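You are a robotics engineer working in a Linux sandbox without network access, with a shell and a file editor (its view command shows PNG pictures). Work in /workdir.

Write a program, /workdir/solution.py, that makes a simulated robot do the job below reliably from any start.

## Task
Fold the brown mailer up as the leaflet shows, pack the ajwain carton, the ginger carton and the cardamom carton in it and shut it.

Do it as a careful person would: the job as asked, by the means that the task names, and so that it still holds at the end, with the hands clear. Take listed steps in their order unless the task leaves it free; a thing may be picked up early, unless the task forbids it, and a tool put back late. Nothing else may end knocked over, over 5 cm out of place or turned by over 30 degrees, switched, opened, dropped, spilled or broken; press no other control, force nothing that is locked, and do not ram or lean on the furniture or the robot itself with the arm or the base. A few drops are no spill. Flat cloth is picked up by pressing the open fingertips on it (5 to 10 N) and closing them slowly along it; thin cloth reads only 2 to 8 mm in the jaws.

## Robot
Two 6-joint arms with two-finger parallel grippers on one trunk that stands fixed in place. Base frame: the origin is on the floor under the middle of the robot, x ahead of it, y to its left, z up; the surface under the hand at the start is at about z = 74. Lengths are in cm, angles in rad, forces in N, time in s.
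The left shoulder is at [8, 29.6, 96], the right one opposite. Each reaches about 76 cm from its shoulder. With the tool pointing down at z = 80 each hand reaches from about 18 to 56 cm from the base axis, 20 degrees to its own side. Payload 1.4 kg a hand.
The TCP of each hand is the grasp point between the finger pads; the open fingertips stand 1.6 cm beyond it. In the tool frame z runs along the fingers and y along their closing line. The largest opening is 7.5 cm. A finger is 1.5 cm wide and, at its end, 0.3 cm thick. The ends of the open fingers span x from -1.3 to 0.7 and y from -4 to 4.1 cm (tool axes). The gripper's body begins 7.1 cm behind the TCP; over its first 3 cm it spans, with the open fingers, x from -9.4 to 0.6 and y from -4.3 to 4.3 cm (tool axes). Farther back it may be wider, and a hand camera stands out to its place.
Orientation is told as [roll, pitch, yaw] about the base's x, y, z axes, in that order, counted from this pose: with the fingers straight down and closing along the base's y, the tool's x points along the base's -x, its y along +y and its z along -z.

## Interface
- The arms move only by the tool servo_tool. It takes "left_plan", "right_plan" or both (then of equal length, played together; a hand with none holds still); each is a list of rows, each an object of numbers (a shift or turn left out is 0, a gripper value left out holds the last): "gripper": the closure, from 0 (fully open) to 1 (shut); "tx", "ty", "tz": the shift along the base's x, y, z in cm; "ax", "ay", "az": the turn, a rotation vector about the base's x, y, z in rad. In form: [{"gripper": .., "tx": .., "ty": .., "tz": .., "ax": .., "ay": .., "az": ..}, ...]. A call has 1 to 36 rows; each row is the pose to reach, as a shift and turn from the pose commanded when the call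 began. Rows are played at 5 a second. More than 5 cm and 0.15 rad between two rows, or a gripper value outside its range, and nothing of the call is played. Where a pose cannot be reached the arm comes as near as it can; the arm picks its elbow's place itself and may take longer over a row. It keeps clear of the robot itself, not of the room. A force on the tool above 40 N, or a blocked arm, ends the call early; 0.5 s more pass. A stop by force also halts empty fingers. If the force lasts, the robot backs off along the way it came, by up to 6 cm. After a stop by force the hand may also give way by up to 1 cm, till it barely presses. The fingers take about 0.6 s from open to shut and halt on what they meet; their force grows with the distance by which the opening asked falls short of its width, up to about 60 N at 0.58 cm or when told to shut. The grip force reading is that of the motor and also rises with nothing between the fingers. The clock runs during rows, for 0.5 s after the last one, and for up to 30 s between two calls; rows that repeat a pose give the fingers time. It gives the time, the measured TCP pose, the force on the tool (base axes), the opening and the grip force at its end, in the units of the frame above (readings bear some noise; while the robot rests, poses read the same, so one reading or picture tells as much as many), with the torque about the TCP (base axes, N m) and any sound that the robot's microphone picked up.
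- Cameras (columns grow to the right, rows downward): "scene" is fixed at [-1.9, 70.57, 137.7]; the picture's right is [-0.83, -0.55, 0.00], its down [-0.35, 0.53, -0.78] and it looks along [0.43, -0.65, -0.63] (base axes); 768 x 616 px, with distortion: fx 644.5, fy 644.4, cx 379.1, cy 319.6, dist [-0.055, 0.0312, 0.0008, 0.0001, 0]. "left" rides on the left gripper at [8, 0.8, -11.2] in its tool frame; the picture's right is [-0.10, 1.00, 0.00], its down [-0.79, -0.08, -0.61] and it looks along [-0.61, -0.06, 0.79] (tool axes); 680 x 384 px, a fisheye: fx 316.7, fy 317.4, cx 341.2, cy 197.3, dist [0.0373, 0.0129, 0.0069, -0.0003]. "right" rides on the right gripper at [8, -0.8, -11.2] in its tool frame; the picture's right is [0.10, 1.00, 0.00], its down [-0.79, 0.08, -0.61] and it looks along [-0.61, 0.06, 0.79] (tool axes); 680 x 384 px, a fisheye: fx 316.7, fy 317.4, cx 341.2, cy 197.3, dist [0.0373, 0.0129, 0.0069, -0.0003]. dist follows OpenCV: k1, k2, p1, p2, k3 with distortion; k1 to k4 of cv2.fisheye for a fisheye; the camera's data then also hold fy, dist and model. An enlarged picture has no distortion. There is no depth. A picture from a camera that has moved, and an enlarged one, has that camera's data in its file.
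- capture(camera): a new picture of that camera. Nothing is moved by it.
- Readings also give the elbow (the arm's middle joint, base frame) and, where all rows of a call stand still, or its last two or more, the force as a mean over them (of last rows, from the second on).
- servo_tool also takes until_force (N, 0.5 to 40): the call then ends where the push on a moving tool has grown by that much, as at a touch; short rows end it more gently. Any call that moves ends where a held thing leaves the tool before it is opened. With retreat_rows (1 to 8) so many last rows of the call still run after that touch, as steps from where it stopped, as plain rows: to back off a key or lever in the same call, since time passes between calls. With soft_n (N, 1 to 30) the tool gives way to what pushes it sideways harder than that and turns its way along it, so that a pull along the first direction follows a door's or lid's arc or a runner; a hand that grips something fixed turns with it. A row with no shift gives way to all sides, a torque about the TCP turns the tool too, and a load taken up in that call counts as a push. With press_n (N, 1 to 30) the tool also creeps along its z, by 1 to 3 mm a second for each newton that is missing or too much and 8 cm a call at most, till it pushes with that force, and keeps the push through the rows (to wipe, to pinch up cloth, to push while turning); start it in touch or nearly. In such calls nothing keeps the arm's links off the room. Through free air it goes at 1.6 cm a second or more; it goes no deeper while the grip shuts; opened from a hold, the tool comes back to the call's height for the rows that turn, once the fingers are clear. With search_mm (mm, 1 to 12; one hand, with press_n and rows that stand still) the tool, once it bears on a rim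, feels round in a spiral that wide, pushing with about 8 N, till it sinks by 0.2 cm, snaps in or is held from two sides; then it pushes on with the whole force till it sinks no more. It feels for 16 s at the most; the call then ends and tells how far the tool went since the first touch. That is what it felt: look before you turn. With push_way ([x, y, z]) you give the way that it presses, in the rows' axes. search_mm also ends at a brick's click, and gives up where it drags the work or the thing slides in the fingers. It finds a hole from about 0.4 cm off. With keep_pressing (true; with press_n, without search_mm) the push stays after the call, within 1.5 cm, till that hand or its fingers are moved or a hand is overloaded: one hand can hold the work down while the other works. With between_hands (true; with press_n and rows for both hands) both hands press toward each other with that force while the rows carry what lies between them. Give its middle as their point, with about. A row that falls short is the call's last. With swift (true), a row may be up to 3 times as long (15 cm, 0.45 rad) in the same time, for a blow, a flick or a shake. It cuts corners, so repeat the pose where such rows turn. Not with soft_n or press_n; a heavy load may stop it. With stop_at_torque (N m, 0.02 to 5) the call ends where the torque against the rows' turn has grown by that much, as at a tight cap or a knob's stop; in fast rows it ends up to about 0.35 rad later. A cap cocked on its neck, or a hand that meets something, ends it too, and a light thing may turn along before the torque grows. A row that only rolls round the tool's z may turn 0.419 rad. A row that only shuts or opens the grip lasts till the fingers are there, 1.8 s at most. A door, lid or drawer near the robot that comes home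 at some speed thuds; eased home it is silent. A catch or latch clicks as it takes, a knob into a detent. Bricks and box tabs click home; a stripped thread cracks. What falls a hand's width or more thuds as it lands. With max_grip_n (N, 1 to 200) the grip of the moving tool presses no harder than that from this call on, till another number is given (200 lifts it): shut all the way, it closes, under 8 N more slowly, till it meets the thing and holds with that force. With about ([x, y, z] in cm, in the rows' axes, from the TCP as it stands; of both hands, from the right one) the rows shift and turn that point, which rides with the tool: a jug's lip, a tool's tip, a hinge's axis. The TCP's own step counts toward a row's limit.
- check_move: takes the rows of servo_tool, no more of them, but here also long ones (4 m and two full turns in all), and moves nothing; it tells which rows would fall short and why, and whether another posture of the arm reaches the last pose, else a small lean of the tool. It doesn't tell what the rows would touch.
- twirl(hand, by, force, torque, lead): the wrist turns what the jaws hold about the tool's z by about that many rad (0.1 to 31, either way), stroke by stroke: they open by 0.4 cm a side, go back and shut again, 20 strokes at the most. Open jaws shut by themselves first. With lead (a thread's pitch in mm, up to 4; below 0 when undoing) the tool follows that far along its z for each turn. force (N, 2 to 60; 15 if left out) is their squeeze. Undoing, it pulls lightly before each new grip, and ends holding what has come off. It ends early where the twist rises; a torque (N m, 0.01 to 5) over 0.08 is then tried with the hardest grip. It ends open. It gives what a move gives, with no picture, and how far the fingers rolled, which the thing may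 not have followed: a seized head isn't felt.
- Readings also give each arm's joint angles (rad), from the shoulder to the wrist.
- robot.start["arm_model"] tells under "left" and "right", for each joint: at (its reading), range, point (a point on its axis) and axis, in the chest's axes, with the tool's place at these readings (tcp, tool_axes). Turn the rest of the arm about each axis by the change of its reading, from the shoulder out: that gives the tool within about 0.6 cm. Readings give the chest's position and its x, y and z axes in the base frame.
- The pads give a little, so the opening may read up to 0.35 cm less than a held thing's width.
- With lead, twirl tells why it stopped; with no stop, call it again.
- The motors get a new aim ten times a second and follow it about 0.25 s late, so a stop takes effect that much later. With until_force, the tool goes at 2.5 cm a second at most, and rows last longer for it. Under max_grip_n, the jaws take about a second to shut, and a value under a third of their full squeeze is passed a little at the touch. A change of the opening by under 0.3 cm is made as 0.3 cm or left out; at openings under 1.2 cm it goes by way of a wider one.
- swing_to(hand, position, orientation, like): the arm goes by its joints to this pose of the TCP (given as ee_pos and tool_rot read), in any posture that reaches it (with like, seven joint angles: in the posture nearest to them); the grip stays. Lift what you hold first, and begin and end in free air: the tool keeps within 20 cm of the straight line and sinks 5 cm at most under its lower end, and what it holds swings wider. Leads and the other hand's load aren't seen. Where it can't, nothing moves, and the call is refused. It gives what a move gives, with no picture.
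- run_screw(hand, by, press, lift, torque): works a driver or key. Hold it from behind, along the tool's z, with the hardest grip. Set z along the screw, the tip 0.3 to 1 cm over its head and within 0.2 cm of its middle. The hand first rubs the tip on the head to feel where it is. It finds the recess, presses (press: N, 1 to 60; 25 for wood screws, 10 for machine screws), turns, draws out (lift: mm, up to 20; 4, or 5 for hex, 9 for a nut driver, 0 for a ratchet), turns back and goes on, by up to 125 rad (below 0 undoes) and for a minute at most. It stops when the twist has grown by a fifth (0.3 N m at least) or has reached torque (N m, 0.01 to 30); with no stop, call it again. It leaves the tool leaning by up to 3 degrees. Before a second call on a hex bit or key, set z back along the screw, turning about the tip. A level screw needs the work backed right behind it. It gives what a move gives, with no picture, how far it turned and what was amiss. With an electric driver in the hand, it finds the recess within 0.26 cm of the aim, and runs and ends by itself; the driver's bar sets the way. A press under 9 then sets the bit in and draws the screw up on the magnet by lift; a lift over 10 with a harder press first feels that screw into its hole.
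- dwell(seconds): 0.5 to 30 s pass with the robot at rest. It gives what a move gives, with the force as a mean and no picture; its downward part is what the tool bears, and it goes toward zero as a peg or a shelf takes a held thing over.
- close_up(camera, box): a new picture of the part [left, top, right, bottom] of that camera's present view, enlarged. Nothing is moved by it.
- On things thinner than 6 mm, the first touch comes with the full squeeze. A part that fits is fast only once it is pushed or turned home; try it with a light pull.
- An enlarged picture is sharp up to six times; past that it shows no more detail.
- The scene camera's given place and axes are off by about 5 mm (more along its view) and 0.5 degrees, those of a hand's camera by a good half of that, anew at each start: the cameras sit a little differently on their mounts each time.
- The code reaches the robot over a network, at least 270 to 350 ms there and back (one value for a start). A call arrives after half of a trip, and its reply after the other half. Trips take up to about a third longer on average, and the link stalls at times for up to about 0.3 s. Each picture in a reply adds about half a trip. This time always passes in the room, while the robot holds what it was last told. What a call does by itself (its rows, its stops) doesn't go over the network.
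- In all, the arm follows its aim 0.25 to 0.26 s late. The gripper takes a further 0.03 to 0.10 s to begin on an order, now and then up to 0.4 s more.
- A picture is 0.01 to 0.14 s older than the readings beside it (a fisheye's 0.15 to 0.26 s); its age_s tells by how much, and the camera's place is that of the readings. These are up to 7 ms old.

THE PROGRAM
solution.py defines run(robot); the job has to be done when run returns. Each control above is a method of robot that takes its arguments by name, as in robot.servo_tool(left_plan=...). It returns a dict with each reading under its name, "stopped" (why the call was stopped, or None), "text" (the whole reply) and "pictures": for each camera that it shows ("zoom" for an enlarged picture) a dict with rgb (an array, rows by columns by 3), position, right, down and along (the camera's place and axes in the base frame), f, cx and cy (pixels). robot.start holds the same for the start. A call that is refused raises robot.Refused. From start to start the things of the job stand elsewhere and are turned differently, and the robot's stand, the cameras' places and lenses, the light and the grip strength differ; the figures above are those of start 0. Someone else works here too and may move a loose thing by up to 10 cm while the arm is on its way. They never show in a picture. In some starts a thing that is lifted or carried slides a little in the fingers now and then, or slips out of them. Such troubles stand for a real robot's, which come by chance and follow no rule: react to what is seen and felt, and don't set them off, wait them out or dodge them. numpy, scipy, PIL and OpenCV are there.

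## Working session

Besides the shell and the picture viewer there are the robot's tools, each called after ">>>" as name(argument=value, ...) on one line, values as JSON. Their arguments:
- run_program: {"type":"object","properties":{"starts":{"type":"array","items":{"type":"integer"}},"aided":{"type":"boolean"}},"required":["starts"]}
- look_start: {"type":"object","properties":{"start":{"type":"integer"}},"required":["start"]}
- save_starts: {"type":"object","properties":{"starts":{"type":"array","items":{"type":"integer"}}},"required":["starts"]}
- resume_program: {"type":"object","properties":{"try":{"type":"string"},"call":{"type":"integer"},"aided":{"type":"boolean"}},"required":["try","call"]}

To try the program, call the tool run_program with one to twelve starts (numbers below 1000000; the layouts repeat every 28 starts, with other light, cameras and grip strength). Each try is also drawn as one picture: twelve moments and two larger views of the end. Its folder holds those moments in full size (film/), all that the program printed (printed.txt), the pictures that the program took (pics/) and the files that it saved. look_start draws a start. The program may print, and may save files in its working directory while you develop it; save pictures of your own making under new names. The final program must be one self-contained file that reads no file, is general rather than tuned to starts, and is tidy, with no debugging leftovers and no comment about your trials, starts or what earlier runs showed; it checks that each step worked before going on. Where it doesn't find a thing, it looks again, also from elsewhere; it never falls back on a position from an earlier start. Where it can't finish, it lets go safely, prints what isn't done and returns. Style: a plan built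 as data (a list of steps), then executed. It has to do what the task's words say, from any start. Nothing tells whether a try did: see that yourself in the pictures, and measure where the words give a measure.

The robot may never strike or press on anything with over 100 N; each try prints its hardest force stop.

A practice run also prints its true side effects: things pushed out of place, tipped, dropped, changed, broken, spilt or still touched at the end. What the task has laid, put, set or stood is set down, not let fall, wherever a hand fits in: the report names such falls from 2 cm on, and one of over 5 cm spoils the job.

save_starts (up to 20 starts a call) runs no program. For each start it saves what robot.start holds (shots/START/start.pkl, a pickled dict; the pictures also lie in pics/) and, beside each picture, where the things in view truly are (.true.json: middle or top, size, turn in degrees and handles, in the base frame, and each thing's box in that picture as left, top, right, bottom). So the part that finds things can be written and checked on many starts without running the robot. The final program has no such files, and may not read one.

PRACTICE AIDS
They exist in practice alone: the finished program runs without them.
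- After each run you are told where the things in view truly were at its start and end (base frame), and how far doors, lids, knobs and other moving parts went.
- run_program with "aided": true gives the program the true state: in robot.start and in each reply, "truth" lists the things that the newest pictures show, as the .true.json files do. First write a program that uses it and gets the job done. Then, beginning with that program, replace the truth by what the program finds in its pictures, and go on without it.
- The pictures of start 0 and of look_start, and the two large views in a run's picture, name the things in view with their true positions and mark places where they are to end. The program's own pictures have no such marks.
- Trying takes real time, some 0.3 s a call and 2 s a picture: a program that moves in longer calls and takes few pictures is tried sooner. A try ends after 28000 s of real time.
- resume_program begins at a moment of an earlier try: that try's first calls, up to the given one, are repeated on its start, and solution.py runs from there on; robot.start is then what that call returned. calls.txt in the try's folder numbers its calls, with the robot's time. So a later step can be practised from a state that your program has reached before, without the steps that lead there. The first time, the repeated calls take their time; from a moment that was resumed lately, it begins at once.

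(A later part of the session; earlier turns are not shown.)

View /workdir/tmp/a.png

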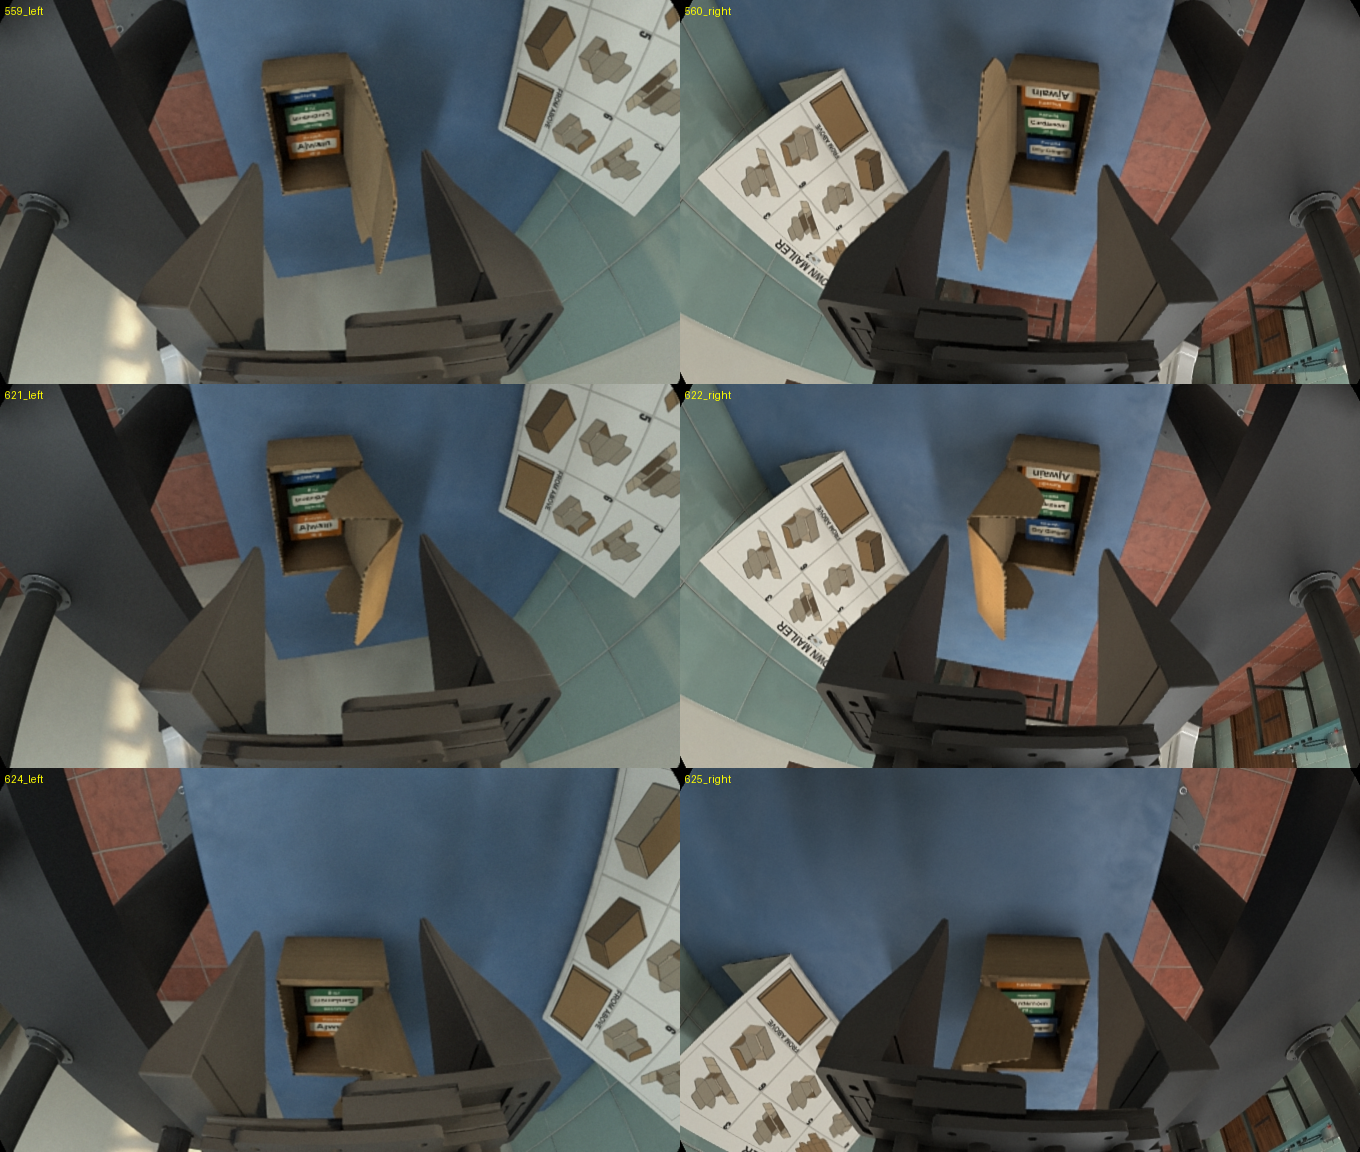

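View /workdir/tmp/b.png

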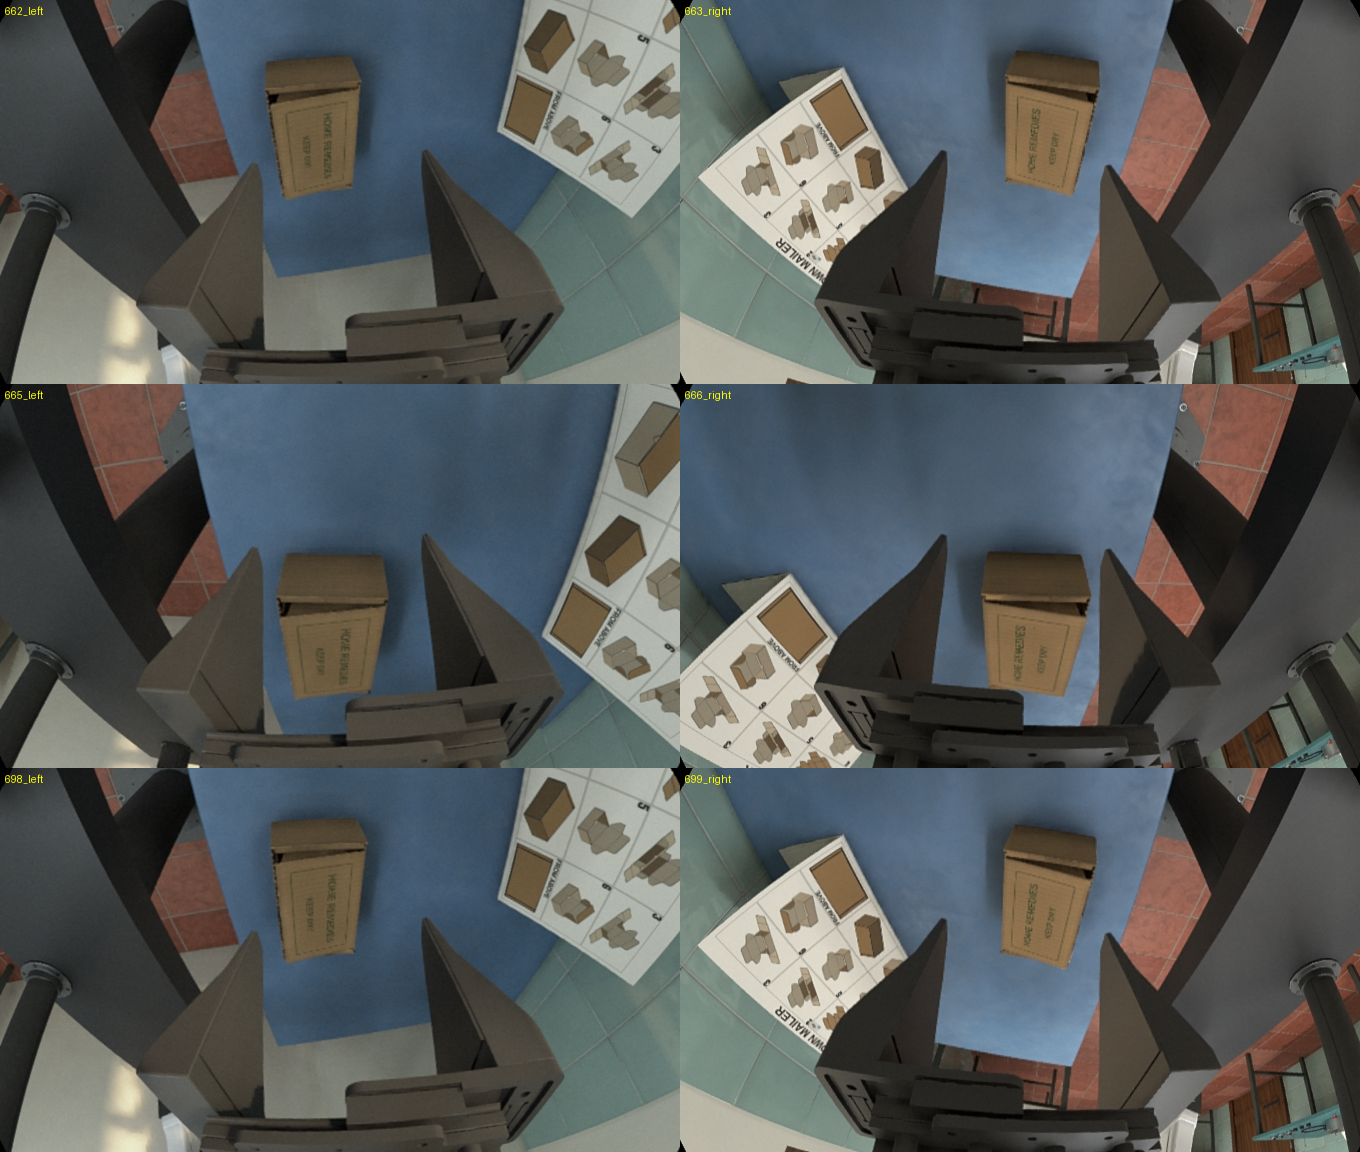

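```bash
cd /workdir; cat src/vision.py; ls tmp/*.py; grep -n "CARTONS" src/base.py | head
```

```text
# ---- Seeing ----
# The outline of the open jaws in the tool frame, as the hand's camera sees them.
JAWS = np.insert(rim(both([(2.2, -6.4), (3.5, 1.7), (4.3, 1.7), (4.7, -1.5), (6.5, -5), (6.5, -10.5)]), 0.3)[0], 0, 0.6, 1)


class View:
    """A picture with its camera's pose: `at` is its place, the rows of `axes` are right, down and along."""
    def __init__(self, picture, arm=None):
        self.lens = {k: picture.get(k) for k in ('f', 'fy', 'cx', 'cy', 'dist', 'model')}
        self.rgb = np.asarray(picture['rgb'])
        self.kinds = solid(is_card(self.rgb)), is_table(self.rgb)
        self.at, self.axes = vec(*picture['position']), np.array([picture[k] for k in ('right', 'down', 'along')], float)
        if arm:
            p, R = arm.reading
            jaws = cv2.fillPoly(np.zeros(self.rgb.shape[:2], 'u1'), [self.pixel(JAWS @ R.T + p).astype('i4')], 1)
            self.kinds = [kind & (jaws == 0) for kind in self.kinds]
            self.hand, self.q, self.seat = arm.name, arm.q, ((self.at - p) @ R, self.axes @ R)
            self.at, self.axes = self.placed(arm.pose(), arm.mount)

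    def placed(self, pose, mount):
        p, R = pose
        return p + R @ (self.seat[0] + mount[:3]), self.seat[1] @ (R @ turn(mount[3:])).T

    def moved(self, x):
        v = copy.copy(self)
        v.at, v.axes = self.at + x[:3], self.axes @ turn(x[3:]).T
        return v

    def pixel(self, P):
        x, y, z = np.moveaxis((P - self.at) @ self.axes.T, -1, 0)
        c = self.lens
        if c['model'] == 'fisheye':
            r = np.hypot(x, y) + 1e-9
            t = np.arctan2(r, z)
            g = t * np.polyval([*c['dist'][3::-1], 1], t * t) / r
        else:
            z = np.maximum(z, 0.8 * np.hypot(x, y) + 1e-9)
            g = np.polyval([c['dist'][1], c['dist'][0], 1], (x * x + y * y) / z ** 2) / z
        return np.stack([x * g * c['f'] + c['cx'], y * g * (c['fy'] or c['f']) + c['cy']], -1)

    def colour(self, pixels):
        xy = np.array(pixels, 'f4', ndmin=3)
        out = cv2.remap(self.rgb, xy[..., 0], xy[..., 1], cv2.INTER_LINEAR).astype('f4')
        return out.reshape(pixels.shape[:-1] + (3,))


def chroma(rgb):
    """Red over blue, and green over the two, in logarithms."""
    r, g, b = np.moveaxis(np.log(rgb + 4.0), -1, 0)
    return r - b, g - (r + b) / 2


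def is_card(rgb):
    warm, green = chroma(rgb)
    return (warm > 0.27) & (warm < 1.0) & (green > -0.02) & (green < 0.2)


def is_table(rgb):
    warm, green = chroma(rgb)
    return (warm < -0.12) & (warm > -0.75) & (np.abs(green) < 0.12)


def solid(mask):
    """The mask without its specks."""
    return cv2.morphologyEx(mask.view('u1'), cv2.MORPH_OPEN, np.ones((3, 3))).view(bool)


CELL = 0.5
GRID = np.stack(np.meshgrid(np.arange(0, 105, CELL), np.arange(-72, 72, CELL), [TABLE], indexing='ij'), -1)[:, :, 0]


def table_edge(view):
    """How far ahead of the robot the table begins."""
    strip = GRID[:, np.abs(GRID[0, :, 1]) < 45]
    return strip[np.argmax(is_table(view.colour(view.pixel(strip))).mean(1) > 0.15), 0, 0]


def spot_blank(views):
    """The best match of the flat blank's shape with the table as seen from above: a Box, and its score."""
    seen = 0
    for v in views:
        rgb = v.colour(v.pixel(GRID))
        seen = seen + (is_card(rgb) * 1.0 - is_table(rgb)).astype('f4')
    seen, best, half = np.clip(seen, -1, 1), (-np.inf, None), 72
    for yaw in range(0, 360, 4):
        shape = np.zeros((2 * half + 1,) * 2, 'u1')
        for *_, outline in PANELS.values():
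            cv2.fillPoly(shape, [np.rint((np.array(outline) @ spin(yaw)[:2, :2].T)[:, ::-1] / CELL + half).astype('i4')], 1)
        kernel = 2.0 * shape - cv2.dilate(shape, np.ones((15, 15)))
        score = cv2.filter2D(seen, -1, kernel.astype('f4'), borderType=cv2.BORDER_CONSTANT)[:140] / np.abs(kernel).sum()
        i = np.unravel_index(score.argmax(), score.shape)
        if score[i] > best[0]: best = score[i], Box(*GRID[i][:2], wrap(yaw))
    return best[::-1]


class Outline:
    """The edges of the mailer that a view shows: points on its panels, and their normals in the picture."""
    def __init__(self, view, shift, box):
        self.view, view, T = view, view.moved(shift), box.panels()
        R, t = T[0][RIM.panel], T[1][RIM.panel]
        to_world = lambda local: np.einsum('nij,nj->ni', R, local) + t
        eye = np.einsum('nji,nj->ni', R, view.at - t) - RIM.point
        local = RIM.point + np.outer(((eye * RIM.normal).sum(1) > 0) != (eye[:, 2] > 0), UP * CARD)
        P = to_world(local)
        at = view.pixel(P)
        along = view.pixel(to_world(local + np.cross(UP, RIM.normal) * 0.1)) - at
        normal = along[:, ::-1] * (1, -1) / (norm(along, axis=1)[:, None] + 1e-9)
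        middle = RIM.point + UP * CARD / 2 - RIM.normal * 0.15
        sign = np.sign(((at - view.pixel(to_world(middle))) * normal).sum(1))[:, None]
        out = np.cross(P - view.at, np.einsum('nij,nj->ni', R, np.cross(UP, RIM.normal)))
        out *= (np.sign((out * (P - to_world(middle))).sum(1)) / (norm(out, axis=1) + 1e-9))[:, None]
        gap = box.depth(view.at, P + out * 0.5) - norm(P - view.at, axis=1)
        shown = box.depth(view.at, P, RIM.panel) > norm(P - view.at, axis=1) - 0.1
        seen = shown & (gap > 2.0) & (at > 4).all(1) & (at < vec(*view.rgb.shape[1::-1]) - 5).all(1)
        self.panel, self.local = RIM.panel[seen], local[seen]
        self.at, self.normal, self.free = at[seen], (normal * sign)[seen], np.isinf(gap[seen])

    def search(self, reach):
        """Looks along each normal for the step from card to table."""
        if not len(self.at):
            self.found, self.target = np.zeros(0, bool), self.at
            return
        t = np.arange(-reach - 3, reach + 3.01, 0.5)
        rgb = self.view.colour(self.at[:, None] + self.normal[:, None] * t[:, None])
        warm, t = rgb[..., 0] - rgb[..., 2], t[6:-6]
        step = np.maximum(warm[:, 5:-7] - warm[:, 7:-5], 0) * is_card(rgb[:, :-12]) * is_table(rgb[:, 12:])
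        liked = step * np.exp(-(t / reach) ** 2) * self.free[:, None]
        step = step * (np.abs(t - t[liked.argmax(1), None]) <= 1.5) + 1e-9
        self.found = liked.max(1) > 2
        self.target = self.at + self.normal * ((step @ t) / step.sum(1))[:, None]

    def misses(self, T, shift):
        i = self.found
        P = np.einsum('nij,nj->ni', T[0][self.panel[i]], self.local[i]) + T[1][self.panel[i]]
        return ((self.view.moved(shift).pixel(P) - self.target[i]) * self.normal[i]).sum(1)


def fit(views, box, loose, play=(0.15, 0.005), reaches=(12, 8, 5, 3)):
    """Fits the box's values named in loose, {name: how far it may be off}, to the edges in the views.
    Each camera may give by play (cm, rad). Returns the box, the cameras' shifts, the edges and the solution."""
    names, n = list(loose), len(loose)
    scale = np.r_[list(loose.values()), np.tile(np.repeat(play, 3), len(views))]
    x = np.zeros(len(scale))
    split = lambda x: (box.changed(dict(zip(names, x[:n] * scale[:n]))), (x * scale)[n:].reshape(-1, 6))
    for reach in reaches:
        now, shifts = split(x)
        edges = [Outline(v, s, now) for v, s in zip(views, shifts)]
        for e in edges: e.search(reach)

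        def misses(x):
            now, shifts = split(x)
            T = now.panels()
            m = np.concatenate([e.misses(T, s) for e, s in zip(edges, shifts)])
            soft = 0.3 + reach / 6
            return np.r_[np.sign(m) * np.sqrt(np.log1p((m / soft) ** 2)), x]
        solution = least_squares(misses, x, max_nfev=8)
        x = solution.x
    return *split(x), edges, solution


def silhouette(view, box):
    """The mailer's shape in the picture."""
    T = box.panels()
    P = np.einsum('nij,nj->ni', T[0][RIM.panel], RIM.point + RIM.normal * 0.05 + UP * CARD / 2) + T[1][RIM.panel]
    pixels, shape = np.rint(view.pixel(P) * 8).astype('i4'), np.zeros(view.rgb.shape[:2], 'u1')
    for i in range(len(NAMES)): cv2.fillPoly(shape, [pixels[RIM.panel == i]], 1, shift=3)
    return shape.view(bool)


def likeness(views, box):
    """The pixels of card, and the pixels of table, that the box would cover."""
    shapes = [silhouette(v, box) for v in views]
    return vec(*(sum(np.count_nonzero(s & v.kinds[k]) for v, s in zip(views, shapes)) for k in (0, 1)))


def likeliest(views, boxes):
    return max(boxes, key=lambda box: likeness(views, box) @ (1, -1))


def locate(views, box):
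    """The box's pose: near the given one, or else wherever within 12 cm its shape suits best."""
    refine = lambda guess: fit(views, guess, dict(x=2, y=2, yaw=5), reaches=(20, 12, 6))[0]
    box = refine(box)
    card, table = likeness(views, box)
    if table < 0.03 * card: return box
    far = box
    for step, count, swing in ((4, 3, (0,)), (2, 1, (-30, -20, -10, 0, 10, 20, 30)), (1, 1, (-5, 0, 5))):
        shifts = step * np.arange(-count, count + 1)
        far = likeliest(views, [far.changed(dict(x=x, y=y, yaw=a)) for x in shifts for y in shifts for a in swing])
    return likeliest(views, [box, refine(far)])


def bends(box, name, sweep):
    """The ways that a crease might stand: anyhow, or near its angle. The front and back spring back to about upright;
    a side may be straight, curled, or stand in the box."""
    possible = lambda angles: [{name: a} for a in angles if a < 96 or name not in ('front', 'back')]
    if not sweep: return possible(box[name] + vec(-16, -12, -8, -4, -2, 2, 4, 8, 12, 16))
    if not name.endswith('outer'): return possible(range(-75 * name.endswith(('ear', 'lid', 'wing')), 125, 5))
    curled = [(a, *curl) for a in range(20, 75, 5) for curl in ((24, 2), (45, 5), (45, 66))]
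    shapes = [(a, 2, 2) for a in range(0, 70, 5)] + curled + [(90, 70, 110)]
    return [{name.replace('outer', part): a for part, a in zip(('outer', 'top', 'inner'), shape)} for shape in shapes]


def assess(views, box, changed):
    """The box as the views show it. The creases named may stand anyhow; those bent before may have given a little."""
    fixed = [name for hand in HANDS if box[f'{hand} outer'] > 80 for name in NAMES
             if name.startswith(hand) and 'wing' not in name or name in ('front', 'back') and box[f'{hand} top'] > 85]
    free = [name for name in NAMES[1:]
            if name in changed or box[name] and name not in fixed and not name.endswith(('top', 'inner', 'lid', 'tuck'))]
    box, guess = locate(views, box), box
    for first in (True, False):
        for name in sorted(free, key=lambda name: first and not name.endswith('ear')):
            options = [box] + [box.but(bend) for bend in bends(box, name, first and name in changed)]
            box = max(options, key=lambda b: likeness(views, b) @ (1, -1) - 4 * abs(b[name] - guess[name]) - 100 * (b != box))
        box = fit(views, box, {**dict.fromkeys(free, 3), 'x': 1, 'y': 1, 'yaw': 2}, reaches=(8, 5, 3))[0]
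    return box


# ---- The cartons: length, width, height, the way their colour lies in chroma, and from where on it is not the table's or card's ----
CARTONS = {'ajwain': (8.5, 5.0, 1.7, (1, 0), 1.05), 'ginger': (8.0, 4.8, 1.7, (-1, 0), 0.1), 'cardamom': (7.5, 4.5, 1.6, (0, 2.5), 0.25)}
LABEL = 0.87, 0.44           # share of a carton's top that its pale label takes


def find_carton(view, name, z=TABLE):
    """The x, y and yaw of a carton whose bottom is at height z, or None."""
    length, width, height, hue, least = CARTONS[name]
    colour = lambda P: view.colour(view.pixel(P + UP * (z + height - TABLE)))
    table = np.median(chroma(view.rgb[view.kinds[1]]), 1) if view.kinds[1].sum() > 500 else vec(-0.4, 0.03)
    rgb = colour(GRID)
    tint = np.stack(chroma(rgb), -1)
    score = np.clip((tint - table) @ hue - least, 0, 0.3) * (tint[..., 1] > -0.04) * (rgb.max(2) > 25)
    density = cv2.blur(score, (11, 11))
    a, b = length * LABEL[0] / 2, width * LABEL[1] / 2
    points, normals = rim([(a, b), (-a, b), (-a, -b), (a, -b)], 0.4)
    ends = normals[:, 0] != 0
    ring = lambda at, yaw, out: at + np.exp(1j * np.radians(yaw)) * ((points + out * normals) @ (1, 1j))
    patch = np.stack(np.meshgrid(*[np.arange(-9, 9.01, 0.1)] * 2, [0.0]), -1)[:, :, 0]
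    for _ in range(4):
        i = np.unravel_index(density.argmax(), density.shape)
        if density[i] < 0.01: break
        density[norm(GRID - GRID[i], axis=2) < 6] = 0
        near = cv2.GaussianBlur(colour(GRID[i] + patch), (0, 0), 0.7)
        pale = np.log(near.min(2) + 8)
        pick = lambda image, w: cv2.remap(image, *[(10 * np.atleast_2d(c) + 90).astype('f4') for c in (w.real, w.imag)], cv2.INTER_LINEAR)
        steps = lambda at, yaw: pick(pale, ring(at, yaw, -0.17)) - pick(pale, ring(at, yaw, 0.17))
        at, yaw = 0j, 0.0
        for span, count, swing, turns in ((3.3, 23, 90, 37), (0.4, 9, 6, 9), (0.1, 9, 1.5, 9)):
            x, y, t = (g.reshape(-1, 1) for g in np.meshgrid(*[np.linspace(-span, span, count)] * 2, np.linspace(-swing, swing, turns)))
            best = np.tanh(steps(at + x + 1j * y, yaw + t) / (0.1 if span > 1 else 0.5)).sum(1).argmax()
            at, yaw = at + x[best, 0] + 1j * y[best, 0], yaw + t[best, 0]
        sharp = steps(at, yaw)[0] > 0.03
        border, label = (np.median(chroma(pick(near, ring(at, yaw, out)[~ends])[0]), 1) for out in (0.8, -0.25))
        hues = {other: (border - label) @ size[3] for other, size in CARTONS.items()}
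        if sharp.mean() > 0.85 and sharp[ends].mean() > 0.6 and hues[name] > 0.15 and hues[name] == max(hues.values()):
            return vec(GRID[i][0] + at.real, GRID[i][1] + at.imag, wrap(yaw, 180))
tmp/all.py
tmp/bk.py
tmp/cal1.py
tmp/cal2.py
tmp/car.py
tmp/col.py
tmp/col2.py
tmp/e1.py
tmp/e2.py
tmp/e3.py
tmp/ed.py
tmp/edge.py
tmp/ev.py
tmp/final_a.py
tmp/final_b.py
tmp/final_c.py
tmp/final_d.py
tmp/fitk.py
tmp/fr.py
tmp/g.py
tmp/geo.py
tmp/inbox.py
tmp/job_old.py
tmp/lay.py
tmp/lk.py
tmp/mont.py
tmp/mz.py
tmp/o.py
tmp/o2.py
tmp/ortho.py
tmp/ov.py
tmp/ov2.py
tmp/pk.py
tmp/q1.py
tmp/q2.py
tmp/r.py
tmp/r1.py
tmp/r45.py
tmp/rel.py
tmp/rel2.py
tmp/rel3.py
tmp/rows8.py
tmp/sheet.py
tmp/t.py
tmp/t1.py
tmp/t2.py
tmp/t3.py
tmp/t4.py
tmp/t5.py
tmp/t6.py
tmp/t7.py
tmp/t8.py
tmp/zs.py
```

```bash
cd /workdir; cat src/base.py; cat tmp/rel3.py; cat src/dev.py
```

```text
import copy
import re
from typing import Callable, NamedTuple

import cv2
import numpy as np
from scipy.optimize import least_squares
from scipy.spatial.transform import Rotation as Rot

# ---- Small geometry (cm, N; angles in degrees where a name ends in d or the plan gives them) ----
HANDS = ('left', 'right')
SIDE = {'left': 1, 'right': -1}
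OTHER = {'left': 'right', 'right': 'left'}
UP = np.array([0, 0, 1.0])
TABLE = 74.0
DOWN = np.diag([-1.0, 1.0, -1.0])
norm = np.linalg.norm


class Trouble(Exception):
    """A step did not work."""


def vec(*a): return np.array(a, float)
def unit(v): return np.asarray(v, float) / norm(v)
def turn(v): return cv2.Rodrigues(np.asarray(v, float).reshape(3, 1))[0]
def spin(deg): return turn(UP * np.radians(deg))
def rotvec(R): return Rot.from_matrix(R).as_rotvec()
def sind(a): return np.sin(np.radians(a))
def cosd(a): return np.cos(np.radians(a))
def tand(a): return np.tan(np.radians(a))
def atand(y, x): return np.degrees(np.arctan2(y, x))
def wrap(a, period=360): return (a + period / 2) % period - period / 2


def tool(z, x):
    """The tool's axes: fingers along z, camera side toward x."""
    z = unit(z)
    x = unit(np.asarray(x, float) - z * (z @ x))
    return np.column_stack([x, np.cross(z, x), z])


# ---- The arms ----
JOINTS = [0, 1, 3, 4, 5, 6]
STIFF = vec(80, 80, 80, 12, 11, 11) * 100        # N cm / rad
RUB = vec(3, 9, 7, 5, 5, 4) / 1000               # lag of each joint from friction, rad
SAG = vec(0, 3, -3, 0, 0, 0) / 1000
BENT = 0.75                                      # least angle of the elbow; a straighter arm does not keep to its path
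FLEX = 0.08                                      # give of the links, as a share of the motors' give
TIP = vec(-0.2, 0, 1.6)                          # end of the shut fingers in the tool frame
GAPE = 7.5
# The gripper's outermost points in the tool frame (camera, plate, open fingers, wrist), and the space that the robot's stand takes.
HULL = np.array([(x, s * y, z) for s in (1, -1) for x, y, z in (
    (10.3, 2, -11), (10.3, 2, -14.5), (-9.4, 4.3, -7.1), (-7, 6.6, -5.9), (1, 6.6, -5.9), (5, 5, -20), (-5, 5, -20))])
STAND = vec(19.8, 45.5, 87.8)


class Chain:
    def __init__(self, model, chest):
        self.zero = np.array(model['at'])[JOINTS]
        self.limits = np.array(model['range'])[JOINTS]
        self.points = np.array(model['point'])[JOINTS] + chest
        self.axes = np.array([unit(model['axis'][j]) for j in JOINTS])
        self.tcp = np.array(model['tcp']) + chest
        self.R = Rot.from_matrix(np.array(model['tool_axes']).T).as_matrix()

    def adjusted(self, x):
        """This arm with joint offsets x[:6], and its foot shifted by x[6:9] and turned by x[9:12]."""
        c, B, foot = copy.copy(self), turn(x[9:12]), self.points[0]
        c.zero, c.axes, c.R = self.zero - x[:6], self.axes @ B.T, B @ self.R
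        c.points, c.tcp = ((p - foot) @ B.T + foot + x[6:9] for p in (self.points, self.tcp))
        return c

    def links(self, q):
        R, t, points, axes = np.eye(3), np.zeros(3), [], []
        for p, a, d in zip(self.points, self.axes, q - self.zero):
            points.append(R @ p + t)
            axes.append(R @ a)
            Q = turn(a * d)
            R, t = R @ Q, t + R @ (p - Q @ p)
        return R @ self.tcp + t, R @ self.R, np.array(points), np.array(axes)

    def fk(self, q): return self.links(q)[:2]

    def jac(self, q, off=np.zeros(3)):
        p, R, points, axes = self.links(q)
        return p, R, np.vstack([np.cross(axes, p + R @ off - points).T, axes.T])

    def ik(self, p, R, q, rounds=40):
        weight = vec(1, 1, 1, 20, 20, 20)
        for _ in range(rounds):
            a, B, J = self.jac(q)
            e, J = np.r_[p - a, rotvec(R @ B.T)] * weight, J * weight[:, None]
            if e @ e < 1e-4: break
            dq = np.linalg.solve(J.T @ J + np.eye(6), J.T @ e)
            q = np.clip(q + dq * min(1, 0.4 / (np.abs(dq).max() + 1e-9)), *self.limits.T)
        return q, norm(e)


class Way:
    """A waypoint: the tool's point `off` is at p and bears on the work with f; the jaws are `gap` apart."""
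    def __init__(self, p, R, gap=None, f=(0, 0, 0), off=TIP):
        self.p, self.R, self.gap, self.f, self.off = vec(*p), R, gap, vec(*f), vec(*off)

    @property
    def tcp(self): return self.p - self.R @ self.off

    def but(self, shift=(0, 0, 0), **changes):
        w = copy.copy(self)
        w.__dict__.update(changes)
        w.p, w.f = w.p + shift, vec(*w.f)
        return w

    def angle(self, o): return norm(rotvec(o.R @ self.R.T))

    def rows_to(self, o, step):
        """How many rows the move takes; toward the table it goes slowly."""
        sinking = (self.tcp[2] - o.tcp[2]) * (o.p[2] < TABLE + 10)
        return max(norm(o.tcp - self.tcp) / step + norm(o.f - self.f) / 4, self.angle(o) / 0.12, sinking / 2, 1)

    def toward(self, o, t):
        p = self.tcp + self.R @ o.off
        return Way(p + (o.p - p) * t, turn(rotvec(o.R @ self.R.T) * t) @ self.R,
                   self.gap + (o.gap - self.gap) * t, self.f + (o.f - self.f) * t, o.off)


class Arm:
    """One arm: `told` is the kinematics that the robot reads and takes, `true` the calibrated one."""
    def __init__(self, name, start):
        self.name, self.side = name, SIDE[name]
        self.told = self.true = Chain(start['arm_model'][name], vec(*start['chest position']))
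        self.mount = np.zeros(6)
        self.read(start)
        self.rebase(self.width)

    def read(self, reply):
        get = lambda key: reply[f'{self.name}_{key}']
        self.reading = vec(*get('ee_pos')), Rot.from_euler('xyz', get('tool_rot')).as_matrix() @ DOWN
        self.q = self.told.ik(*self.reading, np.array(get('joint angles'))[JOINTS])[0]
        self.width, self.felt = get('width'), norm(get('contact_force'))

    def rebase(self, gap):
        """Takes the measured pose as the commanded one."""
        self.sent, self.goal, self.loaded, self.lag = self.reading, self.q, self.q, np.zeros(6)
        p, R = self.true.fk(self.q)
        self.aim = Way(p + R @ TIP, R, gap)

    def pose(self): return self.true.fk(self.q - FLEX * (self.loaded - self.q))

    def tip(self):
        p, R = self.pose()
        return p + R @ self.aim.off

    def push(self):
        """The force of the tool on the work, from the give of the joints."""
        J, w = self.true.jac(self.q, self.aim.off)[2][:3], 1 / (STIFF * RUB)
        return np.linalg.lstsq(J.T * w[:, None], STIFF * (self.loaded - self.q) * w, rcond=None)[0]

    def solve(self, w):
        seed = vec(np.arctan2(w.p[1] - 30 * self.side, w.p[0] - 6), 0.5, 1.4, 1.0, self.told.limits[4].mean(), 0)
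        return self.true.ik(w.tcp, w.R, np.clip(seed, *self.true.limits.T), 60)

    def halfway(self, a, b):
        """The waypoint between two others, turned the way round that the wrist can go."""
        return a.toward(b, 0.5).but(R=self.true.fk((self.solve(a)[0] + self.solve(b)[0]) / 2)[1])

    def reaches(self, w, margin=0.05):
        q, miss = self.solve(w)
        free = np.abs(q - self.true.limits.T).min() > margin and q[2] > BENT + margin
        return miss < 0.05 and free and not (np.abs(HULL @ w.R.T + w.tcp) < STAND).all(1).any()

    def nearest(self, w, q):
        """Joint angles within their ranges that bring the point to its place, with the tool turned as little as need be."""
        def misses(q):
            p, R = self.true.fk(q)
            return np.r_[p + R @ w.off - w.p, 2 * rotvec(R @ w.R.T)]
        low, high = self.true.limits.T + [[0.015], [-0.015]]
        low[2] = BENT
        best = least_squares(misses, np.clip(q, low, high), bounds=(low, high), max_nfev=30)
        log(f'  eased {norm(best.fun[:3]):.1f} {norm(best.fun[3:]) / 2 * 57:.0f}') if norm(best.fun) > 0.1 else 0
        if norm(best.fun) > 0.5: raise Trouble(f'the {self.name} hand cannot reach {np.round(w.p)}')
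        return best.x

    def rows(self, ways):
        """For each waypoint the joints' aim: led by their give under the load, and by their friction."""
        goal, before, lag, out = self.goal, self.q, self.lag, []
        for w in ways:
            goal, miss = self.true.ik(w.tcp, w.R, goal)
            if miss > 0.1 or goal[2] < BENT: goal = self.nearest(w, goal)
            give = self.true.jac(goal, w.off)[2][:3].T @ w.f / STIFF
            lag = np.clip(lag + 2 * (goal + FLEX * give - before), -RUB, RUB)
            before, loaded = goal + FLEX * give, goal + (1 + FLEX) * give
            out.append((self.told.fk(np.clip(loaded + lag + SAG, *self.told.limits.T)), w, goal, loaded, lag))
        return out

    def takes(self, rows):
        """Whether the steps between these rows are short enough for the servo."""
        poses = [self.sent] + [row[0] for row in rows]
        return all(norm(b - a) < 4.9 and norm(rotvec(B @ A.T)) < 0.148 for (a, A), (b, B) in zip(poses, poses[1:]))


class Bot:
    def __init__(self, robot):
        self.robot, self.reply, self.clicks = robot, robot.start, 0
        self.arm = {h: Arm(h, robot.start) for h in HANDS}

    def rows(self, paths, step, finer=1):
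        """Cuts waypoints, {hand: [Way, ...]}, into rows that keep both hands in step with each other."""
        now, ways = {h: self.arm[h].aim for h in paths}, {h: [] for h in paths}
        for i in range(max(map(len, paths.values()))):
            nxt = {h: p[min(i, len(p) - 1)] for h, p in paths.items()}
            nxt = {h: w.but(gap=now[h].gap) if w.gap is None else w for h, w in nxt.items()}
            wide = any(now[h].angle(w) > 2.0 for h, w in nxt.items())
            for stage in [{h: self.arm[h].halfway(now[h], w) for h, w in nxt.items()}, nxt] if wide else [nxt]:
                n = int(np.ceil(finer * max(now[h].rows_to(w, step) for h, w in stage.items()) - 1e-6))
                for h in paths: ways[h] += [now[h].toward(stage[h], (j + 1) / n) for j in range(n)]
                now = stage
        rows = {h: self.arm[h].rows(w) for h, w in ways.items()}
        return rows if finer > 2 or all(self.arm[h].takes(r) for h, r in rows.items()) else self.rows(paths, step, finer * 1.4)

    def plans(self, rows):
        plans = {}
        for h, part in rows.items():
            p0, R0 = self.arm[h].sent
            plans[h + '_plan'] = [
                dict(zip(('tx', 'ty', 'tz', 'ax', 'ay', 'az', 'gripper'),
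                         map(float, (*(p - p0), *rotvec(R @ R0.T), np.clip(1 - w.gap / GAPE, 0, 1)))))
                for (p, R), w, *_ in part]
        return plans

    def allows(self, hand, *ways):
        """Whether the robot would take the hand through these waypoints, clear of its own body."""
        try:
            rows = self.rows({hand: ways}, 4.0)[hand]
            return 'fall short' not in self.robot.check_move(**self.plans({hand: rows[::-1 - len(rows) // 36][::-1]}))['text']
        except (Trouble, self.robot.Refused):
            return False

    def move(self, paths, step=4.0, hold=0, carrying=False, patience=2, **options):
        """Takes the hands through their waypoints. After a stop they go on more gently, unless their load is lost."""
        rows = {h: r + r[-1:] * hold for h, r in self.rows(paths, step).items()}
        for done in range(0, max(map(len, rows.values())), 36):
            stop = self.play({h: r[done:done + 36] for h, r in rows.items()}, options)
            if not stop: continue
            log('STOP', stop[:130])
            pressing = {h: [a.aim.but(f=0.85 * a.aim.f)] for h, a in self.arm.items() if h not in paths and a.aim.f.any()}
            self.regain()
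            if not patience or carrying and 'left the tool' in stop: raise Trouble(f'a move ended early: {stop}')
            if pressing: self.move(pressing, 1, patience=patience - 1)
            number = lambda pattern, default: float(next(iter(re.findall(pattern, stop)), default))
            done += int(number(r'row (\d+)', 1)) - (number(r'short by ([\d.]+)', 9) > 1.5)
            rest = {h: [w.but(f=0.85 * w.f) for _, w, *_ in r[done:]] for h, r in rows.items()}
            if all(rest.values()): self.move(rest, step / 2, 0, carrying, patience - 1, **options)
            return

    def take(self, reply):
        self.reply = reply
        self.clicks += reply['text'].count('click')
        for arm in self.arm.values(): arm.read(reply)

    def play(self, rows, options):
        """One call of the servo; returns why it ended early or fell short, if it did."""
        try:
            self.take(self.robot.servo_tool(**self.plans(rows), **options))
        except self.robot.Refused as why:
            raise Trouble(f'a move was refused: {why}')
        for h, part in rows.items():
            arm = self.arm[h]
            arm.sent, arm.aim, arm.goal, arm.loaded, arm.lag = part[-1]
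        return self.reply['stopped'] or ' '.join(f'{k}: {v}' for k, v in self.reply.items() if 'out of reach' in k)

    def regain(self):
        """After a stop the commanded poses are unsure; each hand is sent to where it stands, to know them again."""
        for h, arm in self.arm.items():
            arm.rebase(arm.aim.gap)
            p, R = arm.sent
            try:
                self.take(self.robot.swing_to(hand=h, position=p.tolist(), like=self.reply[f'{h}_joint angles'],
                                              orientation=Rot.from_matrix(R @ DOWN).as_euler('xyz').tolist()))
            except self.robot.Refused as why:
                print(f'The {h} hand stays as it stopped: {why}')

    def photo(self, camera):
        picture = self.robot.capture(camera=camera)['pictures'][camera]
        return View(picture, self.arm.get(camera))
import sys
s=open('tmp/final_c.py').read()
s=s[:s.index('def run(robot)')]+'''def run(robot):
    T = {}
    job = Folder(robot); a = job.arm['right']; job.box = Box(40.7, -1.1, -92); S = job.side('right'); hand = 'right'
    def show(tag):
        r = job.bot.reply
        for c in HANDS:
            for t in robot.capture(camera=c).get('truth', []): T[t['name']] = t
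        print(tag, np.round(a.tip(), 2), r['right_contact_force'], *[(n, t.get('centre'), t.get('now')) for n in (' left wall top', ' lid', ' tuck flap') for t in [T.get('brown mailer' + n, {})]])
    p, R = a.true.fk(a.q); off = pad(R, S.d(0, 1, 0), GAPE, 0.7)
    way = Way(p + R @ off, R, GAPE, (0, 0, -9), off)
    a.sent, a.aim, a.goal, a.loaded, a.lag = a.rows([way])[-1]
    free = way.but(f=(0, 0, 0))
    show('start')
'''+''.join('    '+l+'\n' for l in sys.argv[1:])
open('solution.py','w').write(s)


import builtins, pickle, base64, zlib, traceback, time
np.set_printoptions(precision=1, suppress=True, linewidth=200)
SHORT={'front wall':('F','front'),'back wall':('B','back'),'lid':('Lid','lid'),'tuck flap':('Tk','tuck')}
for _s in HANDS:
    for _n,_k,_m in (('front ear','fe','front ear'),('back ear','be','back ear'),('outer wall','o','outer'),('wall top','t','top'),('inner wall','i','inner'),('lid wing','w','wing')): SHORT[f'{_s} {_n}']=(_s[0]+_k,f'{_s} {_m}')
def log(*a):
    with open('log.txt', 'a') as f: builtins.print(*a, file=f)
class Proxy:
    def __init__(s, r, st): s.r, s.st, s.start, s.Refused = r, st, r.start, r.Refused; s.see(r.start)
    def see(s, rep):
        for t in rep.get('truth', []): s.st['T'][t['name']] = t
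        if 'time' in rep: s.st['t'] = rep['time']
        for line in rep.get('text', '').split('\n'):
            if line.strip() and not re.match(r'(time|left|right|chest|stopped|truth|picture|camera|taken|stops so far|[0-9.]+ times)', line): log('   TEXT', line[:150])
    def __getattr__(s, n):
        def call(**k):
            s.st['n'] += 1; rep = getattr(s.r, n)(**k); s.see(rep); return rep
        return call
ST = dict(n=0, T={}, ang={}, fix=None, t=0, pos=None, looks=0, car={})
def to_mine(job, p, yaw):
    m = ST['T']['brown mailer']
    if ST['fix'] is None: ST['fix'] = (vec(*m['centre'][:2], TABLE), job.box.origin, wrap(job.box['yaw'] - m['yaw']))
    o0, o1, dy = ST['fix']; return o1 + spin(dy) @ (vec(*p) - o0), yaw + dy
def true_box(job):
    T = ST['T']; m = T.get('brown mailer')
    if not m or job.arm['left'].true is job.arm['left'].told: return None
    p, yaw = to_mine(job, m['centre'], m['yaw']); b = Box(*p[:2], yaw)
    for n, (_, k) in SHORT.items(): b[k] = T.get('brown mailer ' + n, {}).get('now', 0)
    return b
def ang(job, hand):
    T=ST['T']; return ' '.join(f'{k}{T.get(f"brown mailer {n}", {}).get("now")}' for k,n in (('o',hand+' outer wall'),('t',hand+' wall top'),('i',hand+' inner wall'),('F','front wall'),('B','back wall')))
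def peek(job, *cams):
    for c in cams: job.bot.robot.capture(camera=c)
fmt = lambda a, n=1: ','.join(f'{x:.{n}f}' for x in a).replace('-0.0', '0')
def keep(job, views, expected):
    ST['looks'] += 1; b = true_box(job)
    pickle.dump(dict(views=[dict(at=v.at, axes=v.axes, lens=v.lens, png=cv2.imencode('.png', v.rgb)[1]) for v in views], expected=expected, box=dict(job.box), true=b and dict(b)), open(f'look{ST["looks"]:02d}.pkl', 'wb'))
def report(job, card, table):
    b, e = true_box(job), job.box; o = f"  look{ST['looks']} {e['x']:.1f},{e['y']:.1f},{e['yaw']:.0f} leak{100 * table / max(card, 1):.1f}"
    if b:
        o += f" err {fmt((e.origin - b.origin)[:2])},{wrap(e['yaw'] - b['yaw']):.1f}" + ''.join(f' {s}:{e[k]:.0f}/{b[k]:.0f}' for s, k in SHORT.values() if abs(e[k] - b[k]) > 3.5)
    log(o)
def report_carton(job, name, found):
    t = ST['T'].get(name + ' carton'); o = f'  saw {name} {found}'
    if t and found is not None and true_box(job): p, yaw = to_mine(job, t['centre'], t['yaw']); o += f" err {fmt(found[:2] - p[:2])},{wrap(found[2] - yaw, 180):.0f}"
    log(o)
def trace(job, tag=''):
    o = f'  {tag}'; f = fmt
    b = true_box(job) if job.box else None
    if b:
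        R = spin(job.box['yaw']); d = (b.origin - job.box.origin) @ R; dy = wrap(b['yaw'] - job.box['yaw']); m = ST['T']['brown mailer']
        pos = f" M{f(d[:2])} y{dy:.0f}" + (f" tilt{m['tilt']}" if m['tilt'] else '')
        if pos != ST['pos']: o += pos; ST['pos'] = pos
        for s, k in SHORT.values():
            if abs(b[k] - ST['ang'].get(s, 0)) > .9: o += f' {s}={b[k]:.0f}'; ST['ang'][s] = b[k]
        for n in CARTONS:
            t = ST['T'].get(n + ' carton')
            if not t: continue
            p = (vec(*t['centre']) - (*m['centre'][:2], TABLE)) @ spin(m['yaw'])
            if np.abs(p[:2]).max() < 11:
                s = f" {n[:3]}({f(p)},{wrap(t['yaw'] - m['yaw'] - 90, 180):.0f}" + (f" tilt{t['tilt']})" if t['tilt'] else ')')
                if s != ST['car'].get(n) and (tag in ('put', 'parted', 'fail') or tag == 'end' and not b['left wing'] > 20): o += s; ST['car'][n] = s
    if job.box and tag != 'end':
        R = spin(job.box['yaw'])
        for h, a in job.arm.items():
            key = tuple(np.round(a.tip() * 2))
            if key == ST.get(h) or a.tip()[2] > TABLE + 17 and abs(a.tip()[1]) > 20: continue
            ST[h] = key; o += f" |{h[0]} {f((a.tip()-job.box.origin)@R)} e{f((a.tip()-a.aim.p)@R)} P{f(a.push()@R,0)}"
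    log(re.sub(r' e[-0-9.,]+ P', lambda m: ' P' if max(map(abs, eval(m[0][2:-2]))) < 0.35 else m[0], o))
def snap(job, P=None, rad=22):
    v = View(ST['scene']); P = job.box.origin + UP * 7 if P is None else P; u = v.pixel(P); s = rad * v.lens['f'] / norm(P - v.at)
    job.bot.robot.close_up(camera='scene', box=[int(x) for x in (max(0, u[0] - s), max(0, u[1] - s * .8), min(768, u[0] + s), min(616, u[1] + s * .8))])
class Halt(Exception): pass
def fail(job):
    trace(job, 'fail'); ST['fails'] = ST.get('fails', 0) + 1
    if job.box: snap(job)
    if ST['fails'] > FAILS: raise Halt
def run(robot):
    first = 0
    if STATE:
        job, st, first = pickle.loads(zlib.decompress(base64.b64decode(STATE[min(STATE, key=lambda t: abs(t - robot.start['time']))])))
        ST.update(st, fails=0); j = Folder.__new__(Folder); j.__dict__ = job['job']; job_bot = Bot.__new__(Bot); job_bot.reply = job['reply']; job_bot.clicks = 0
        job_bot.arm = j.arm = {h: revive(a) for h, a in job['arm'].items()}; job_bot.robot = Proxy(robot, ST); j.bot = job_bot
        j.__dict__.update({k: revive(v) for k, v in j.__dict__.items() if k not in ('bot', 'arm')}); job = j; job.views, job.load = [], None; job.__dict__.setdefault("home", vec(*HOME)); first = int(FIRST or first)
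    else:
        ST['scene'] = dict(robot.start['pictures']['scene'], rgb=np.zeros((2, 2, 3), 'u1')); job = Folder(Proxy(robot, ST))
    for i, step in enumerate(PLAN + [Step('', 0)]):
        words = step.words
        if i < first: continue
        state = dict(job={k: freeze(v) for k, v in job.__dict__.items() if k not in ('bot', 'arm', 'views')}, reply={k: v for k, v in job.bot.reply.items() if k != 'pictures'}, arm={h: freeze(a) for h, a in job.arm.items()})
        pickle.dump((state, ST, i), open(f'ck{i}.pkl', 'wb'))
        if i >= STOP or not words: break
        log(f"[{i}] {words} call {ST['n']} t={ST['t']:.0f}")
        try:
            if not job.views and 'off the' in words: job.look({'lid': job.box['lid']})
            carry_out(job, step)
        except Halt: return
        except Exception as e:
            log('FAIL', repr(e) if isinstance(e, Trouble) else traceback.format_exc()[-900:]); trace(job, 'fail'); snap(job); return
        trace(job, 'end')
    if not words: job.park(); log('DONE')
    snap(job)
def freeze(o):
    if type(o).__name__ == 'Box': return ('@', 'Box', dict(o))
    if type(o).__name__ in ('Arm', 'Chain', 'Way', 'Frame'): return ('@', type(o).__name__, {k: freeze(v) for k, v in o.__dict__.items()})
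    if type(o) is dict: return {k: freeze(v) for k, v in o.items()}
    return o
def revive(o):
    if type(o) is tuple and len(o) == 3 and type(o[0]) is str and o[0] == '@':
        c = globals()[o[1]]
        if c is Box: b = Box(); b.update(o[2]); return b
        x = c.__new__(c); x.__dict__ = {k: revive(v) for k, v in o[2].items()}; return x
    if type(o) is dict: return {k: revive(v) for k, v in o.items()}
    return o
```

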